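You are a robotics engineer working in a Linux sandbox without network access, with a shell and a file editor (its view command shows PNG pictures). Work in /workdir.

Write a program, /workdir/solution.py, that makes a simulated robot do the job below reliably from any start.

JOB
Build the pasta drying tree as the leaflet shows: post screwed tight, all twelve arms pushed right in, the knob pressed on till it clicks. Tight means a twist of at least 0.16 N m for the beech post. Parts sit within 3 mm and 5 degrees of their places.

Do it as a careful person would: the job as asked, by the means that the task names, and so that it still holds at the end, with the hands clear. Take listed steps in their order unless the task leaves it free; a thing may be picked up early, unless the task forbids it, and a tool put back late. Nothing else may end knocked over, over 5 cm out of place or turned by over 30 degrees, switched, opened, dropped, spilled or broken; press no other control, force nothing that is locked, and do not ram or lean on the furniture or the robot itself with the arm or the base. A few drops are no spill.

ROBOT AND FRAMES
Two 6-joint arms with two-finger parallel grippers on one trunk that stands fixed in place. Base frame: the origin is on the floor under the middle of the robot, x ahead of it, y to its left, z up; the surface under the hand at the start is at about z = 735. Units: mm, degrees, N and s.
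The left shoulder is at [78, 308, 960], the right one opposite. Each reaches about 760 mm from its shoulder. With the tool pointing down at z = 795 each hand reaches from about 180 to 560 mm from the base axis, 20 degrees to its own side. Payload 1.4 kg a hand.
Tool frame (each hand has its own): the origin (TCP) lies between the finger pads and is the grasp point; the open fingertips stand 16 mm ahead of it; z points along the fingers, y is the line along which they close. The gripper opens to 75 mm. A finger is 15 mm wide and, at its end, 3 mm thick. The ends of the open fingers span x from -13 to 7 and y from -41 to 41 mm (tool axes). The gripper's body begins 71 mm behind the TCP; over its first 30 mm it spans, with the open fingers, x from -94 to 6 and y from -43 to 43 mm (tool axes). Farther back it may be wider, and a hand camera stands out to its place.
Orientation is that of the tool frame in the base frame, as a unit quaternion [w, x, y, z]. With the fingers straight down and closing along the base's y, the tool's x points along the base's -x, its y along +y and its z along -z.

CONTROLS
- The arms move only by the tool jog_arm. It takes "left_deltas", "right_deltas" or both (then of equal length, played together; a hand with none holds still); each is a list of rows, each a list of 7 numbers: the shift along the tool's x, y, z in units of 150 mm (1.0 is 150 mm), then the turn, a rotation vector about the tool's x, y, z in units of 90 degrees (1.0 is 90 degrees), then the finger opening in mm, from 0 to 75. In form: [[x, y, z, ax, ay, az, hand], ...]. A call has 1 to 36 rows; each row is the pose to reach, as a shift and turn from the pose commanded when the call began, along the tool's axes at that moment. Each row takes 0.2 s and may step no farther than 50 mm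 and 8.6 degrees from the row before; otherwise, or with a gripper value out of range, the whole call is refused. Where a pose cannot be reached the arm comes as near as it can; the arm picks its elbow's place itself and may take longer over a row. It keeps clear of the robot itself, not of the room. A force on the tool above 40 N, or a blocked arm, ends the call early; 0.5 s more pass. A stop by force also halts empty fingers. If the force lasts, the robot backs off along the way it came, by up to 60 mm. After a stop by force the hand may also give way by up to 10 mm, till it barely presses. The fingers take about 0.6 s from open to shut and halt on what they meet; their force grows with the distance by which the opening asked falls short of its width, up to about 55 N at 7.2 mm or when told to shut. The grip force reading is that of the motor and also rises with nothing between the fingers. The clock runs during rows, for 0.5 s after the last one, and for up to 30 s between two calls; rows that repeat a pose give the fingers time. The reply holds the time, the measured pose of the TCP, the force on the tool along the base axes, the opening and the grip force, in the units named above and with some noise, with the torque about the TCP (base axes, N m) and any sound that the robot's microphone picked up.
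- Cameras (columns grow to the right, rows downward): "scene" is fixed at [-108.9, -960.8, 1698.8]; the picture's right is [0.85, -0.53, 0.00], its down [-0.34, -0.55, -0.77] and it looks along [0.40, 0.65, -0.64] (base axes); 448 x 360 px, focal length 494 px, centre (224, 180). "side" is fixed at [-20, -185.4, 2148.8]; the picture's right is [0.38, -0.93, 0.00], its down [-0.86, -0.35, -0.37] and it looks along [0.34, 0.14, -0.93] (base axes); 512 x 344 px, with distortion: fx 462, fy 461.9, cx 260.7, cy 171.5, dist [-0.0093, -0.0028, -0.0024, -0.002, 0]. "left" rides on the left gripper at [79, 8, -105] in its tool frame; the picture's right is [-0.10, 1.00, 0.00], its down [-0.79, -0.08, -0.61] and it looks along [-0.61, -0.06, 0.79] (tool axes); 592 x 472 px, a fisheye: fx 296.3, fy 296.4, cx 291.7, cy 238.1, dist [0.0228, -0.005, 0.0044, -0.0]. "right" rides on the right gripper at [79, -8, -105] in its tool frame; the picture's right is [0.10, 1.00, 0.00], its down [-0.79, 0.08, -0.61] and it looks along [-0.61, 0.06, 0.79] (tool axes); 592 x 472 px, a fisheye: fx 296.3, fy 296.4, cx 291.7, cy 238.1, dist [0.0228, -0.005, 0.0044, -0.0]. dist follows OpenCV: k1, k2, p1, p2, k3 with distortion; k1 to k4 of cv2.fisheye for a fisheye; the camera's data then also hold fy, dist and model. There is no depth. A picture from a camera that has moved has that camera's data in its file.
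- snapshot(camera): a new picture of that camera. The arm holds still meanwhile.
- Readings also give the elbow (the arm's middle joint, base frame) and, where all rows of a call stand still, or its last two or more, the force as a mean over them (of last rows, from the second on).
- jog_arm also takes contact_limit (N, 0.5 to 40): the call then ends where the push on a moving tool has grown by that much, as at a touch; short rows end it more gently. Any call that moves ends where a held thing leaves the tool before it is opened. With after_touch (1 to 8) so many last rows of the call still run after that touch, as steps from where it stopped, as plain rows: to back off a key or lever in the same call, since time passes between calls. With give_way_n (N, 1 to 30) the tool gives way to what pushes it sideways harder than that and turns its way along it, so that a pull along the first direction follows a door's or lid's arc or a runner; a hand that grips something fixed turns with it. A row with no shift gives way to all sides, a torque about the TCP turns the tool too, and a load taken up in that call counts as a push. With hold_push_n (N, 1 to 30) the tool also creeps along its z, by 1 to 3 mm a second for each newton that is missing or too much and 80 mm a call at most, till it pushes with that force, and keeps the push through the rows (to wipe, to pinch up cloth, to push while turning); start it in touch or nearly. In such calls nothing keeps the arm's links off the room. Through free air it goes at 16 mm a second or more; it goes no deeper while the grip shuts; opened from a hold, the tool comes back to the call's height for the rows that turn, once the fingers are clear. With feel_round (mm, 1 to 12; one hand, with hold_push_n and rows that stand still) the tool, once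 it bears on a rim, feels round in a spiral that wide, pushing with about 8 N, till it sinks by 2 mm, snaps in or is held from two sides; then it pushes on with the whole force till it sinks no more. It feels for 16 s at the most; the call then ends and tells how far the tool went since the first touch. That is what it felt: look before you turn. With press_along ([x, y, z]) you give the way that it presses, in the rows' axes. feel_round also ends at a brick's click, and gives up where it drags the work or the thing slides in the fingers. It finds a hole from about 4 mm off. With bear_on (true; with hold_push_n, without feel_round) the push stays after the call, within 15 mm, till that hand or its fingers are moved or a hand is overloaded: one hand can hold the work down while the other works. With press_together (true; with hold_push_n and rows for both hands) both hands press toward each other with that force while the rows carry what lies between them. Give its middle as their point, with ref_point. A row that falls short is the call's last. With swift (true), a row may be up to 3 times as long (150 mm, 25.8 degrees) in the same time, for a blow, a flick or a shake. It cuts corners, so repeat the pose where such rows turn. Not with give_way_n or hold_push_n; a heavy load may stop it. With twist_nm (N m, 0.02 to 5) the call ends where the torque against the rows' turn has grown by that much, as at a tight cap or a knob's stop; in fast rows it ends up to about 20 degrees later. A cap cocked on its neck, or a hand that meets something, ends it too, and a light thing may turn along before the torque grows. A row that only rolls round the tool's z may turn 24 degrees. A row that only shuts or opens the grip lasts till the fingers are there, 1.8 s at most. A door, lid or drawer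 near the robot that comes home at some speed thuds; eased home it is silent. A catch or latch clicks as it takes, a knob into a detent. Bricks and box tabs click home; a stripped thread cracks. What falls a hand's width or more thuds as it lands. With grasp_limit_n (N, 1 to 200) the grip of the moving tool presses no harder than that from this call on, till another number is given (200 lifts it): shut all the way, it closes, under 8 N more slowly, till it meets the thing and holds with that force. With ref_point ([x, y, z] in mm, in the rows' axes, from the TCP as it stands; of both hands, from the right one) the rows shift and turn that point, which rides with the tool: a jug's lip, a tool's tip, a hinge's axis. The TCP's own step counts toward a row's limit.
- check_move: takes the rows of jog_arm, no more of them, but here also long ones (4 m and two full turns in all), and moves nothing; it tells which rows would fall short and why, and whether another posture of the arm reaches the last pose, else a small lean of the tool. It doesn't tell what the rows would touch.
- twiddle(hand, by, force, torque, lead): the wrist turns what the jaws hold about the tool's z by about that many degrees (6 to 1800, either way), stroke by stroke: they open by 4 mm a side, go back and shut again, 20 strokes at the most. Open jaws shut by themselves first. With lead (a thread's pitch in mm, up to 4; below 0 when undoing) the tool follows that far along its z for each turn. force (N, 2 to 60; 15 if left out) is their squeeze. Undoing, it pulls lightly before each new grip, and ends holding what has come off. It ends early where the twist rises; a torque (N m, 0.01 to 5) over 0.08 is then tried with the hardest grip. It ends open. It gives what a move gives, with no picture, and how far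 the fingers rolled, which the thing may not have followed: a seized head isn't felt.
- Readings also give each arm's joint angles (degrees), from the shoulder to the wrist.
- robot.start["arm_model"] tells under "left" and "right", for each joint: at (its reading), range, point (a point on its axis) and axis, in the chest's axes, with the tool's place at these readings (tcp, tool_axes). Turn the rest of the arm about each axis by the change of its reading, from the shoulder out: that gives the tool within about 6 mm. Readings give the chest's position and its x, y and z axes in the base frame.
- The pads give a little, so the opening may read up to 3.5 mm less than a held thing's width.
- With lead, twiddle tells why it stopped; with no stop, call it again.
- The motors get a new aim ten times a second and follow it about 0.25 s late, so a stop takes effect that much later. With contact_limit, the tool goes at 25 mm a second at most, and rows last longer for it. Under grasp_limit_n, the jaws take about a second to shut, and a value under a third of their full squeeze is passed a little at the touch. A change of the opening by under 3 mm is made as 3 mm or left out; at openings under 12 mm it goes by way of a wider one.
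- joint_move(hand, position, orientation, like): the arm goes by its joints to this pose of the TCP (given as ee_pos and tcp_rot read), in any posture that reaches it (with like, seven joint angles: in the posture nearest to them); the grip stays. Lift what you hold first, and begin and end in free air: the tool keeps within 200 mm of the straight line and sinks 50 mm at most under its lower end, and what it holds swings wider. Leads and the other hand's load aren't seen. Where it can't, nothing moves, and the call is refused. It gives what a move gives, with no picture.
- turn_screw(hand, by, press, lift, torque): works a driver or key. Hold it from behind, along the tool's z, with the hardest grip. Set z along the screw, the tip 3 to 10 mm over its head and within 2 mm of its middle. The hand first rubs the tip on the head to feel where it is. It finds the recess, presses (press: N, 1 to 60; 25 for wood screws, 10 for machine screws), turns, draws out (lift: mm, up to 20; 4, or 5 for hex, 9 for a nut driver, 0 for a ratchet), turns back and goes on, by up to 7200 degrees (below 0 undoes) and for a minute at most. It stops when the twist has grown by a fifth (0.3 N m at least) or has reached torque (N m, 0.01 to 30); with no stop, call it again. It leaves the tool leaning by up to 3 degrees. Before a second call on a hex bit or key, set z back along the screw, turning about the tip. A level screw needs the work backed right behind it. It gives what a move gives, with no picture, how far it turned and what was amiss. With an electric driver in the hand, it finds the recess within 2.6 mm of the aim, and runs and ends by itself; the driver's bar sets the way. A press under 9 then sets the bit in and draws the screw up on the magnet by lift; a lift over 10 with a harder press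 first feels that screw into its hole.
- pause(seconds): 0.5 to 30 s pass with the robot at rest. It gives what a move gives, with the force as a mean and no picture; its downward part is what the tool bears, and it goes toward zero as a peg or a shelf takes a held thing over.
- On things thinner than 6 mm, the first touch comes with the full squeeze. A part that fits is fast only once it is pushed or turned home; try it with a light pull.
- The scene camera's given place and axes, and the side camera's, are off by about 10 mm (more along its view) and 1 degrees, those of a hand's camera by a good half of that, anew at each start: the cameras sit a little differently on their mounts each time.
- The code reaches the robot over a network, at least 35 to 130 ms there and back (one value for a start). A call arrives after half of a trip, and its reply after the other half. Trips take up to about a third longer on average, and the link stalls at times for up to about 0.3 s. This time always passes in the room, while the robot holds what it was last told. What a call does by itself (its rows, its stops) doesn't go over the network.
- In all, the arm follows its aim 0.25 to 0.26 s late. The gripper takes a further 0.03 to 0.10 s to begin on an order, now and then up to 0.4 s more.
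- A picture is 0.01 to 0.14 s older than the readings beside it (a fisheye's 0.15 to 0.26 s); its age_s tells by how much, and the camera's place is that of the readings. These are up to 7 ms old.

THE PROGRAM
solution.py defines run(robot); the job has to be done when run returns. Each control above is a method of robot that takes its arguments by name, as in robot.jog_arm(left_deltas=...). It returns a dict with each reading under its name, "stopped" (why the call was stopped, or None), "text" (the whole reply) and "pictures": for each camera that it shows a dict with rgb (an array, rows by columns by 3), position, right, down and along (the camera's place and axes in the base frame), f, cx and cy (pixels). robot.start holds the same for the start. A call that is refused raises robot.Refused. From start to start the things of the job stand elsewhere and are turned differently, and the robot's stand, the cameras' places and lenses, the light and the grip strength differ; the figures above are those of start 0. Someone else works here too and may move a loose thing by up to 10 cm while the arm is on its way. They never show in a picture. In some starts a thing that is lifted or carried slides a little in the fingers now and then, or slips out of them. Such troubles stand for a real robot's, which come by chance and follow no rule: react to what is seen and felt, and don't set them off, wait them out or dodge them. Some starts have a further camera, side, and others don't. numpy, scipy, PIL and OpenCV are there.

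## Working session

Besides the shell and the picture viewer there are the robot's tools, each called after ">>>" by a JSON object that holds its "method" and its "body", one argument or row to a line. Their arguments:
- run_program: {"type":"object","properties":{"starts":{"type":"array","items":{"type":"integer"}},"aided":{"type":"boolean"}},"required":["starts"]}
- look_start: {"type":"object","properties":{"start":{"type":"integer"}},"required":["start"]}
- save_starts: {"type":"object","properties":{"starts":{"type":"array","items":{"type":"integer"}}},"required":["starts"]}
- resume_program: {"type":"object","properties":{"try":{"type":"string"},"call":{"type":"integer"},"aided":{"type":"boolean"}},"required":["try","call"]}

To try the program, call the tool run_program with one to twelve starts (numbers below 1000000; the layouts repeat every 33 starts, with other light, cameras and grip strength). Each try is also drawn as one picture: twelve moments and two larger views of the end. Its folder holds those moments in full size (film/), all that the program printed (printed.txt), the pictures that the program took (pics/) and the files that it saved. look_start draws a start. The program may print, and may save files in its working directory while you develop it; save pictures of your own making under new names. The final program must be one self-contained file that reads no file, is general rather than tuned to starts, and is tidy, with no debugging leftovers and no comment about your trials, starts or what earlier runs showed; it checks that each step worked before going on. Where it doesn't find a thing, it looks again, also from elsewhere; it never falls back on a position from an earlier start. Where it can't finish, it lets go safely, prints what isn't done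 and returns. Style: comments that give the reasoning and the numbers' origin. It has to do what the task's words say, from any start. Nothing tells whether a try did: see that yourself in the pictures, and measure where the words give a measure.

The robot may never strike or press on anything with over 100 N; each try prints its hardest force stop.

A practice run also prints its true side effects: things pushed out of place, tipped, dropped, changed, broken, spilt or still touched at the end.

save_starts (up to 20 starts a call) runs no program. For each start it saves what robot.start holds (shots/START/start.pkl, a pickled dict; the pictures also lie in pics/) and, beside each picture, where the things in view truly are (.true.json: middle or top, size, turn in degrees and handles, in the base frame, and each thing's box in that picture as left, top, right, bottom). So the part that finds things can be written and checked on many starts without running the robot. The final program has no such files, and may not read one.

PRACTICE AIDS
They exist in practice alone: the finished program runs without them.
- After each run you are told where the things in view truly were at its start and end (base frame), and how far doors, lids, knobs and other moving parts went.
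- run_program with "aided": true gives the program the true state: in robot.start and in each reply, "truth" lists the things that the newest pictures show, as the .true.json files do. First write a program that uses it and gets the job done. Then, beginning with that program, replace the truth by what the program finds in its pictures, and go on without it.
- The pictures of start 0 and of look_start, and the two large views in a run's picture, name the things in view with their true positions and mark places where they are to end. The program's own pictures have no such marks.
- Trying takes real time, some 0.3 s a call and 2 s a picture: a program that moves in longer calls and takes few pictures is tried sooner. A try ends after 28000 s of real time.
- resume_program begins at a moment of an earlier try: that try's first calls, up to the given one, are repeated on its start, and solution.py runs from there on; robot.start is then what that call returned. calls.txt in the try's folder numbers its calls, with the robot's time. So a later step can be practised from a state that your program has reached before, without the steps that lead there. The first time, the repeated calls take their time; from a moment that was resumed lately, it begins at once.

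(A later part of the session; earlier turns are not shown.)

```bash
        good = (leeway(q) > 8) & (self.ease(arm, tools, [self.post, self.foot, self.tree], 75) > 25)
        (span, start), begin = (0, 0), 0
        for i in range(1, len(turns)):
            if not (good[i] and good[i - 1] and abs(q[i] - q[i - 1]).max() < 25):
                begin = i
            span, start = max((span, start), (turns[begin] - turns[i], turns[begin]))
        return min(span, 120), start - max(0, span - 120) / 2

    def plan_post(self):
        """The arm and the grasp that can both pick the post up and start it on its thread, or None."""
        best = (40, None)
        for arm in self.arms:
            for height, lean in zip(*combinations(np.arange(65, 190, 15), (STROKE_LEAN, 5))):
                span = self.stroke_range(arm, rod_grasps([0], [height], [lean])[0], self.spot + FOOT_H * Z)[0]
                grasps = rod_grasps(np.arange(0, 360, 10), [height], [lean])
                tools = self.post.pose @ grasps
                score = (self.ease(arm, tools, [self.post], 2 * POST_R + SPARE, (0, HOVER)) - 12 * tools[:, 2, 2]
                         + span / 6 + lean / 4 - abs(height - 90) / 10)
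                if span >= 50 and score.max() > best[0]:
                    best = score.max(), (arm, grasps[score.argmax()])
                    note = height, lean, span  #D
        dbg("post plan", best[0], best[1] and (best[1][0].name, note))  #D
        return best[1]

    def holding_upright(self, arm, at, part):
        """Joint readings that hold the post upright at a place, so far through a stroke; and its span."""
        grasp = inv(self.post.pose)
        grasp = frame(spin(2, -azimuth(grasp[:3, 2]))) @ grasp
        span, start = self.stroke_range(arm, grasp, at)
        if span == 0:
            raise Mishap("the post cannot be held upright")
        return arm.reading_for(frame(spin(2, start - part * span), at) @ grasp), span

    def fetch_post(self):
        foot, post = self.foot, self.post
        reach = {arm: self.stud_grasp(arm, place(foot.pose))[1] for arm in self.arms}
        if min(reach.values()) < 25:
            # Only one hand gets at the foot, and that one may be needed for the post.
            self.slide_foot(max(reach, key=reach.get), self.work_spot([]))
            self.spot = self.work_spot([post])
        plan = self.plan_post()
        if plan is None:
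            self.lay_down(post, rod_grasps(AROUND, np.arange(50, 200, 15), (-15, 0, 15), flips=(0, 180)),
                          rod_grasps([0], [95], [STROKE_LEAN]), self.arms)
            plan = self.plan_post()
        if plan is None:
            raise Mishap("the post is out of reach")
        self.take({plan[0]: (post, plan[1])})
        self.lift([plan[0]], 50)

    def mount_post(self):
        """Brings the foot to the work spot and starts the post on its thread."""
        foot, post = self.foot, self.post
        arm, helper = post.holder, self.other(post.holder)
        if norm(self.spot - place(foot.pose)) > 20:
            self.travel({arm: self.holding_upright(arm, np.array([400, 400 * arm.side, TABLE + 70]), 0.5)[0]})
            self.slide_foot(helper, self.spot)
        for _ in range(3):
            self.rest(helper)
            q, span = self.holding_upright(arm, carry(foot.pose, (FOOT_H + STUD_H + 22) * Z), 0)
            self.travel({arm: q})
            seat = shifted(self.centre_over(arm, foot, FOOT_H + STUD_H), -2 * Z)
            self.rest(helper)
            lag, centre = arm.told - arm.q, place(seat @ post.pose)
            turning = pushing(arm, paced(self.arc(arm, seat, centre, -span, -Z), BRISK), -5 * Z)
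            self.play({arm: self.feel({arm: (seat, -Z)}, 5, 3.5)[arm] + [(q + lag, 0) for q in turning]})
            # A light pull: on its thread the post stays down, for the foot weighs 9 N.
            low = arm.tool()
            self.play({arm: [(pushing(arm, arm.q, pull * Z), 0) for pull in (0, 4, 8, 8, 8)]})
            dbg("rise", (arm.tool() - low)[2, 3])  #D
            if (arm.tool() - low)[2, 3] < 7:
                self.play({arm: [(arm.reading_for(low), 0)] * 2})
                self.tree, self.screwed, arm.load = self.add("tree", TREE), span, 0.0
                self.put(self.tree, frame(p=np.r_[place(post.world())[:2], TABLE + FOOT_H]), flat(3, 0.1))
                self.retire(foot, post)
                return
            self.glide({arm: shifted(arm.tool(), 15 * Z)}, relative=True)
        raise Mishap("the post does not take the thread")

    def swing_back(self, arm, start):
        """Opens the fingers round the post and takes them to where a stroke starts."""
        centre = place(self.tree.pose)
        back = wrap(start - azimuth(arm.tool()[:3, 2]) - 60) + 60
        ending = frame(spin(2, start - back), centre) @ STROKE_GRASP
        path = np.vstack([self.line(arm, ending, arm.read), self.arc(arm, ending, centre, back)])
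        self.play({arm: [(arm.read, 72)] * 2 + self.rows(arm, path, TRAVEL, 72)})

    def stroke(self, arm, start, angle, shift):
        """Grips the post and turns it clockwise."""
        centre = place(self.tree.pose)
        path = self.arc(arm, frame(spin(2, start), centre) @ STROKE_GRASP, centre, -angle, shift)
        self.play({arm: [(path[0], grip) for grip in (72, 52, 0, 0)] + self.rows(arm, path, 60, 0)},
                  grasp_limit_n=CLUTCH)
        dbg("twist", arm.torque)  #D
        if abs(arm.width + 1 - 2 * POST_R) > 4:
            raise Mishap(f"the {arm.name} hand missed the post")
        now = np.r_[place(arm.tool() @ inv(STROKE_GRASP))[:2], centre[2]]
        self.put(self.tree, frame(spin(2, -angle) @ self.tree.pose[:3, :3], now), flat(3, 8))

    def facing(self):
        """By how much the holes of the level in hand are turned left from the y axis."""
        return azimuth(self.tree.pose[:3, 0]) + HOLE_TURN * self.level - 90

    def screw_post(self):
        """Turns the post till the foot turns along, and on till the lowest holes face the hands.

        The foot's friction on the table, some 0.4 N m (12 N at about 50 mm, friction 0.7), is
        then the twist on the thread: well over the 0.16 N m asked. The other hand watches.
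        """
        tree = self.tree
        ranges = {arm: self.stroke_range(arm, STROKE_GRASP, place(tree.pose)) for arm in self.arms}
        arm = max(self.arms, key=lambda arm: (arm.grip == 0, ranges[arm]))
        helper, (span, start) = self.other(arm), ranges[arm]
        if span < 40:
            raise Mishap("the post is out of reach")
        begin = frame(spin(2, start), place(tree.pose)) @ STROKE_GRASP
        if arm.grip:
            self.travel({arm: arm.reading_for(backed(begin, HOVER))}, 72)
            self.glide({arm: begin})
        else:
            self.swing_back(arm, start)
        sweep = self.arc(arm, begin, place(tree.pose), -span)[::6]
        self.travel({helper: self.viewpoint(helper, carry(tree.pose, 40 * Z), 140, partner=sweep)}, 75)
        before = None
        for _ in range(24):
            tree.holes = []
            view, (fit,) = self.look(helper, tree)
            if (fit or 0) < 0.5:
                raise Mishap("the tree is not where it was")
            pattern = veins(view, place(tree.pose))
            if before is not None and turn_between(before, pattern) < -20 and self.screwed > THREAD_TURN - 150:
                self.tight = True
            before, angle, shift = pattern, span, -THREAD_PITCH * span / 360 * Z
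            if self.tight:
                if not self.find_holes([view]):
                    raise Mishap("the post's holes were not found")
                angle = min(span, (self.facing() - FACING + 12) % 180 - 12)
                dbg("facing", wrap(self.facing(), 180), angle)  #D
                if angle < 10:
                    self.withdraw(arm)
                    self.rest(*self.arms)
                    return
                shift = self.homeward(angle / 3)
            self.stroke(arm, start, angle, shift)
            self.screwed += angle
            self.swing_back(arm, start)
        raise Mishap("the post does not get tight")

    def homeward(self, most):
        """A shift of the tree towards the work spot; while it turns it slides easily."""
        way = (self.spot - place(self.tree.pose)) * [1, 1, 0]
        return unit(way) * min(norm(way), most)
E
cat > src/p6_arms.py <<'E'

    # ---- the arms

    def mouth(self, arm):
        """The frame at the mouth of the hole that this hand fills next: z out of it, x down."""
        holes = [self.tree.pose @ hole_frame(self.level, half) for half in (0, 1)]
        return max(holes, key=lambda hole: arm.side * hole[1, 2]) @ frame(p=POST_R * Z)

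    def tip(self, arm, dowel):
        """Where a dowel's tip is in the frame of the hand's hole: z is below 0 inside."""
        return place(inv(self.mouth(arm)) @ dowel.world())

    def aim(self, arm, depth):
        """The tool's pose with its dowel so deep in the hole."""
        return backed(self.mouth(arm), depth) @ inv(self.held(arm)[0].pose)

    def choose_dowel(self, arm, spoken_for):
        """The dowel, its pose (origin at the end that goes in) and the grasp that suit a hand best."""
        best = (-np.inf, None)
        loose = [d for d in self.dowels if d.pose is not None and not d.holder and d not in spoken_for]
        started = [d for d in loose if d.fast and norm(self.tip(arm, d)) < 25]
        for dowel in started or [d for d in loose if not d.fast]:
            for pose in [dowel.pose] if started else [dowel.pose, dowel.pose @ END_FOR_END]:
                pose = along(pose[:3, 2], place(pose), -Z)
                middle = carry(pose, DOWEL_L / 2 * Z)
                score = self.ease(arm, pose @ DOWEL_GRASPS, [dowel], dowel.width + SPARE, (0, HOVER))
                # Near the tree first, before its arms grow over them; strays before they are knocked about.
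                score += (-np.arange(len(score)) - 12 * (np.arange(len(score)) % 2) - norm(middle - self.spot) / 4
                          + 100 * (middle[2] < TABLE + 12) - 300 * (arm.side * middle[1] < -60))
                if score.max() > best[0]:
                    best = score.max(), (dowel, pose, DOWEL_GRASPS[score.argmax()])
        return best[1]

    def fetch_dowels(self):
        """Gives each hand a dowel, held aslant near its outer end.

        Where the robot's slab is in the way of that grasp, the dowel is first laid in the open.
        """
        for _ in range(4):
            picks = {}
            for arm in self.arms:
                if not self.held(arm):
                    picks[arm] = self.choose_dowel(arm, [pick[0] for pick in picks.values() if pick])
            for arm, pick in picks.items():
                own = [d for d in self.dowels if d.pose is not None and not d.holder and not d.fast
                       and not any(other and other[0] is d for hand, other in picks.items() if hand is not arm)]
                if not own and not pick:
                    raise Mishap("an arm is missing")
                if not pick or arm.side * carry(pick[1], DOWEL_L / 2 * Z)[1] < -60:
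                    dowel = min(own, key=lambda d: norm(carry(d.pose, DOWEL_L / 2 * Z) - self.spot - 150 * arm.side * Y)
                                + 10 * self.variety * self.random.normal())
                    dowel.pose = along(dowel.pose[:3, 2], place(dowel.pose), -Z)
                    self.lay_down(dowel, rod_grasps([0], np.arange(45, 110, 15), (-15, 0, 15), [10.5], (0, 180)),
                                  DOWEL_GRASPS[1:2], [arm])
                    break
            else:
                for dowel, pose, _ in picks.values():
                    dowel.pose = pose
                if picks:
                    self.take({arm: (dowel, grasp) for arm, (dowel, _, grasp) in picks.items()})
                    self.lift([arm for arm, pick in picks.items() if not pick[0].fast])
                return
        raise Mishap("no arm could be fetched")

    def sight(self, arms):
        """Each hand looks along its dowel at the tree."""
        for arm in arms:
            view = self.picture(arm)
            if (self.see(view, self.tree) or 0) < 0.5:
                raise Mishap("the tree is not where it was")
            self.see_held(view)
            dbg("tip", arm.name, self.tip(arm, self.held(arm)[0]))  #D

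    def line_up(self, arms):
        """Brings the dowels' tips to 4 mm before their holes. Held low at first, they show the holes."""
        self.travel({arm: arm.reading_for(shifted(self.aim(arm, -45), -3 * Z)) for arm in arms})
        for arm in arms:
            self.loosen(self.held(arm)[0], [0.5, 0, 0.5, 0, 0.4, 0], arm.tool()[:3, :3])
        self.sight(arms)
        self.glide({arm: self.aim(arm, -12) for arm in arms}, STEADY, relative=True)
        self.sight(arms)
        self.glide({arm: self.aim(arm, -4) for arm in arms}, GENTLE, relative=True)
        self.settle({arm: self.aim(arm, -4) for arm in arms}, 1.5)

    def bear(self, seats, forces):
        """Pushes tools at their poses with one force after the other; seats: {arm: (pose, way)}."""
        self.play({arm: [(pushing(arm, arm.reading_for(seat), force * way), 0) for force in forces]
                   for arm, (seat, way) in seats.items()})

    def seats(self, depth):
        return {arm: (self.aim(arm, depth), -self.mouth(arm)[:3, 2]) for arm in self.arms}

    def fit_level(self):
        """Both hands push an arm in from opposite sides, so that each backs the post for the other."""
        self.fetch_dowels()
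        dowels = {arm: self.held(arm)[0] for arm in self.arms}
        self.line_up([arm for arm in self.arms if not dowels[arm].fast])
        checkpoint(self, f"lined{self.level}")  #D
        self.push_level()  #D

    def push_level(self):
        dowels = {arm: self.held(arm)[0] for arm in self.arms}
        tips = lambda tag: dbg(tag, [self.tip(arm, dowels[arm]) for arm in self.arms])  #D
        spy = lambda: self.robot.snapshot(camera="scene")  #D
        tips("lined"); spy()  #D
        self.bear(self.seats(1), [0, 0, 2, 3, 3]); tips("touch"); spy()  #D
        for arm in self.arms: arm.told = arm.read  #D
        self.play(self.feel(self.seats(2), 4, 4)); tips("felt"); spy()  #D
        for force in ((0, 4, 8, 12, 16, 22) if self.level < 2 else (0, 10, 20)):  #D
            self.bear(self.seats(HOLE_DEPTH), [max(0, force - 5), force, force, force]); tips(f"force {force}"); spy()  #D
            if force == 10 or force == 8:  #D
                if max(self.tip(arm, dowels[arm])[2] for arm in self.arms) > -3: dbg("NOT IN")  #D
        self.bear(self.seats(HOLE_DEPTH), [14, 8, 3, 0, 0]); tips("relaxed")  #D
        self.loosen(self.tree, flat(3, 2))
        self.sight(self.arms)
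        self.turn_tree()

    def turn_tree(self):
        """Still holding both arms, turns the tree on, so that the next holes face the hands."""
        tree, centre = self.tree, place(self.tree.pose)
        angle = 0 if self.level == 5 else np.clip(wrap(self.facing(), 180) + HOLE_TURN - FACING, 0, 45)
        shift, moves = self.homeward(angle / 2), {}
        for arm in self.arms if angle else []:
            path = paced(self.arc(arm, arm.tool(), centre, -angle, shift), STEADY)
            inward = unit((centre - place(chain(arm.side, path)[0])) * [1, 1, 0])
            moves[arm] = [(q, 0) for q in pushing(arm, path, 4 * inward + 2.5 * np.cross(Z, inward))] + [(path[-1], 0)]
        self.play(moves)
        ends = [carry(self.held(arm)[0].world(), DOWEL_L * Z) for arm in self.arms]
        turn = azimuth(ends[0] - ends[1]) - azimuth(self.mouth(self.arms[0])[:3, 2])
        self.put(tree, frame(spin(2, turn) @ tree.pose[:3, :3], np.r_[np.mean(ends, 0)[:2], centre[2]]), flat(4, 3))
        for arm in self.arms:
            dowel, = self.held(arm)
            self.dowels.remove(dowel)
            self.retire(dowel)
        for half in (0, 1):
            tree.solids += dowel.solids_at(hole_frame(self.level, half) @ frame(p=(POST_R - HOLE_DEPTH) * Z))
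            tree.holes.remove((self.level, half))
        self.level += 1
        self.withdraw(*self.arms)
        for arm in self.arms:
            self.check(arm, tree, "got out of place")
        dbg("level done", place(tree.pose), wrap(self.facing(), 180))  #D

    # ---- the knob

    def press_knob(self):
        knob, tree = self.knob, self.tree
        top = carry(tree.pose, POST_H * Z)
        targets = frame(spin(2, AROUND), top + (SPIGOT_H + 20) * Z)
        if not knob.holder:
            if knob.pose[2, 2] < 0.9:
                self.park_knob()
            plan = self.plan(knob, knob_grasps(AROUND, (25, 32, 39, 46)), targets, np.zeros(len(targets)))
            if plan is None:
                raise Mishap("the knob is out of reach")
            self.take({plan[0]: (knob, plan[1])})
            self.lift([plan[0]])
        arm = knob.holder
        self.rest(self.other(arm))
        tools = targets @ inv(knob.pose)
        score = self.ease(arm, tools, [], knob.width + SPARE, (0, HOVER)) + leeway(arm.rough_reading_for(tools))
        self.travel({arm: arm.reading_for(tools[score.argmax()])})
        seat = self.centre_over(arm, tree, POST_H + SPIGOT_H)
        checkpoint(self, "knobover")  #D
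        spy = lambda tag: (dbg(tag, place(inv(tree.pose) @ knob.world())), self.robot.snapshot(camera="scene"))  #D
        spy("over")  #D
        self.play(self.feel({arm: (shifted(seat, -2 * Z), -Z)}, 4, 3.5)); spy("felt")  #D
        home = {arm: (shifted(seat, -SPIGOT_H * Z), -Z)}
        for force in (0, 5, 10, 15, 20, 25):  #D
            self.bear(home, [max(0, force - 3), force, force, force]); spy(f"force {force}")  #D
        self.bear(home, [16, 8, 3, 0, 0]); spy("relaxed")  #D
        self.let_go(arm, [1, 1, 3, 1, 1, 1])
        self.withdraw(arm)
        self.look(self.other(arm), tree, knob)
        dbg("knob on", place(inv(tree.pose) @ knob.world()))  #D
        self.capped = True

    # ---- the whole

    def assemble(self):
        if self.tree is None:
            if not self.post.holder:
                self.park_knob()
                self.fetch_post()
            self.mount_post()
            checkpoint(self, "mounted")  #D
        if not self.tight or self.level == 0 and abs(wrap(self.facing() - FACING, 180)) > 20:
            self.screw_post()
        while self.level < len(HOLE_Z):
            checkpoint(self, f"level{self.level}")  #D
            self.fit_level()
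        checkpoint(self, "knob")  #D
        if not self.capped:
            self.press_knob()
        self.rest(*self.arms)

    def recover(self, giving_up=False):
        """Frees the hands from whatever is fast or lost; what they still carry they keep, if it is needed."""
        for arm in self.arms:
            for thing in self.held(arm):
                if arm.width < 0.6 * thing.width:
                    thing.pose = thing.holder = None
                    arm.load = 0.0
                elif thing.fast:
                    self.let_go(arm, [3, 3, 1, 1, 1, 2])
        self.withdraw(*(arm for arm in self.arms if not self.held(arm) and self.clearance(arm, arm.read[None])[0] < 30))
        for arm in self.arms:
            if self.held(arm) and (giving_up or self.held(arm)[0] is self.passing):
                self.put_away(arm)
        self.passing = None

    def finish(self):
        for attempt in range(ATTEMPTS):
            try:
                if attempt:
                    self.recover()
                self.survey()
                self.assemble()
                return
            except (Mishap, self.robot.Refused) as mishap:
                print(f"Trouble: {mishap}.")
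                dbg("MISHAP", _tb.format_exc()[-420:])  #D
                if attempt >= 2: return  #D
                self.variety = min(4.0, 0.7 * attempt)


def run(robot):
    Job(robot).finish()
E
python3 - <<'E'
f='/workdir/src/p3_motion.py'; s=open(f).read()
s=s.replace('''        """Takes arms to joint readings by clear ways, and lets them come to rest."""
        for _ in range(3):
            moves = {arm: self.rows(arm, self.route(arm, q, without=without), TRAVEL, grip)
''','''        """Takes arms to joint readings by clear ways, empty hands with this opening."""
        for _ in range(3):
            moves = {arm: self.rows(arm, self.route(arm, q, without=without), TRAVEL, None if self.held(arm) else grip)
''')
open(f,'w').write(s)
E
cat > harness.py <<'E'
"""harness.py exp=h.py starts.. : runs the job with perfect arms and no pictures, from recorded surveys (cached) or from the truth"""
from fakebot import *
import traceback,time
from lay import truth
def from_truth(g,s):
    r=Plain(g,'/workdir/runs/011_start9'); g['DBG']['robot']=r; job=g['Job'](r); G=type('G',(),g); Z=G.Z
    for arm in job.arms: arm.told=arm.read=arm.q=G.SURVEY[3].copy()
    T=truth(s); clutter=G.GRID[...,0]<200
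    for arm,rack in job.racks.items():
        d=[t for t in T if t['name']=='dowel arm' and t['centre'][1]*arm.side>0]; c=np.array([t['centre'] for t in d]); yaw=d[0]['yaw']; a=g['heading'](yaw+90)
        u=c@a; mid=c.mean(0)+a*((u.min()+u.max())/2-u.mean())
        if len(d)<6: mid=mid+a*arm.side*(190-np.ptp(u))/2
        job.put(rack,g['frame'](g['spin'](2,yaw),mid),g['flat'](1,1))
        for _,p,q,_ in rack.solids_at(rack.pose):
            job.dowels.append(job.add('dowel',G.DOWEL,width=12)); job.put(job.dowels[-1],g['along'](q-p,p,-Z),g['flat'](1,1))
        rack.solids=[]
    for t in T:
        c=np.array(t['centre'],float); tl=np.radians(t['tilt']); ax=g['heading'](t['yaw']-90)*np.sin(tl)+Z*np.cos(tl)
        if t['name']=='marble foot': job.put(job.foot,g['frame'](p=np.r_[c[:2],735]),np.ones(6))
        if t['name']=='beech post': job.put(job.post,g['along'](ax,c-125*ax),np.ones(6))
        if t['name']=='red top knob': job.put(job.knob,g['along'](ax,c-22.5*ax),np.ones(6))
        if t['name']=='post holder': clutter|=g['norm'](G.GRID[...,:2]-c[:2])<42
    job.leaflet=g['distance_to'](G.GRID[...,0]>710); job.clutter=g['distance_to'](clutter|(G.GRID[...,0]>690)); job.spot=job.work_spot([job.knob,job.post])
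    return job
def state(g,s,fresh=False):
    f=f'/tmp/rp/state{s}.bin'; g['DBG']['file']=None
    if not os.path.exists(f):
        D=[d for d in sorted(glob.glob(f'/workdir/runs/0*_start*')) if int(d.split('start')[1])%33==int(s) and os.path.exists(d+'/calls.jsonl') and d[14:17]>='007' and d[14:17]!='012' and len(glob.glob(d+'/pics/*.png'))>=12 and os.path.exists(d+'/dbg.txt') and open(d+'/dbg.txt').read(4).startswith(('[0]','[1]'))]
        if D:
            r=Plain(g,D[-1]); g['DBG']['robot']=r; job=g['Job'](r); job.survey()
        else: job=from_truth(g,int(s))
        g['DBG']['n']=s; CK(job,'x'); os.rename(f'ck_{s}_x.bin',f)
    g['DBG']['robot']=None
    return g['restore'](open(f,'rb').read())
def perfect(g,job):
    J=g['Job']; job.t=0; job.pics=0; job.robot=type('R',(),dict(snapshot=lambda s,camera:0))()
    where=lambda:[f.name for f in traceback.extract_stack()[-5:-2]]
    def play(self,moves,**o):
        moves={a:r for a,r in moves.items() if r}
        if not moves: return True
        n=max(map(len,moves.values())); self.t+=.2*n+.7
        for arm,rows in moves.items():
            Q=np.array([q for q,_ in rows]); lee=g['leeway'](Q).min(); own=self.own_room(arm,Q,self.hand_balls(arm)).min()
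            if lee<0: g['dbg']('WARN leeway',lee,arm.name,where(),Q[g['leeway'](Q).argmin()].round())
            if own<-3: g['dbg']('WARN body',own,arm.name,where())
            arm.told,arm.grip=rows[-1]; arm.read=arm.q=arm.told; arm.width=arm.grip or (43 if 'grasp_limit_n' in o else arm.width); arm.torque=arm.force=np.zeros(3)
            if where()[-1]=='mount_post' and len(rows)==5: arm.read=arm.q=rows[0][0]
        self.sounds=['click']; return True
    def picture(self,arm): self.pics+=1; return type('V',(),dict(arm=arm,q=arm.q))
    take=J.take
    def take2(self,picks,*a,**k):
        def squeeze(o,**k):
            for arm in o: arm.grip=0; arm.width=picks[arm][0].width-1
        self.squeeze=squeeze; take(self,picks,*a,**k); del self.squeeze
    g['veins']=lambda *a:0; g['turn_between']=lambda *a:-50
    def find_holes(self,v): self.tree.holes=list(g['HOLES']); return True
    job.__class__=type('P',(J,),dict(play=play,picture=picture,see=lambda *a,**k:1,take=take2,find_holes=find_holes))
if __name__=='__main__':
    A=[a for a in sys.argv[1:] if '=' in a]; g=load(None,A); os.makedirs('/tmp/rp',exist_ok=True); os.chdir('/tmp/rp'); CK=g['checkpoint']; g['checkpoint']=lambda *a:None
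    for s in [a for a in sys.argv[1:] if '=' not in a]:
        try:
            job=state(g,s); perfect(g,job); g['DBG']['file']=sys.stdout; g['DBG']['n']=s; t0=time.time()
            g['dry'](job)
        except Exception as e: print(s,'FAIL',repr(e),[f.name for f in traceback.extract_tb(e.__traceback__)][2:],getattr(job,'level',None) if 'job' in dir() else '') if type(e).__name__=='Mishap' else (traceback.print_exc(-3),sys.exit())
        print(s,'robot s',round(job.t),'pics',job.pics,'cpu',round(time.time()-t0,1),flush=True)
E
printf 'def dry(job):\n    job.assemble()\n' > h1.py; rm -f /tmp/rp/state*.bin; time ./hh.sh h1.py 9 14 | grep -vE "tip|force|relaxed|touch|felt|lined|twist| off|over|NOT IN" | cut -c1-200
```

```text
[9] plan knob 69.52 ('right', array([ 320., -300.,  735.]), array([ 0.48,  0.53, -0.7 ]), array([-0.  , -0.67, -0.74]))
[9] post plan 47.16 ('left', (125, 5.0, 110))
[9] viewpoint 105 55 0 12.11 [(9.999873875140498, 15)]
[9] viewpoint 60 70 40 39.92 [(9.999873875140498, 15), (105.00008432201108, 80)]
[9] rise 0.0
[9] viewpoint 105 55 0 15.56 ()
[9] facing -70.0 95.0
[9] facing 15.0 0.0
[9] plan dowel -inf None
9 FAIL Mishap('no way to move the dowel') ['assemble', 'fit_level', 'fetch_dowels', 'lay_down'] 0
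9 robot s 176 pics 21 cpu 1.3
[14] plan knob -inf None
[14] plan knob -inf None
14 FAIL Mishap('no way to move the knob') ['assemble', 'park_knob', 'lay_down'] 0
14 robot s 0 pics 0 cpu 0.2
real	0m7.705s
user	0m13.702s
sys	0m0.484s
```

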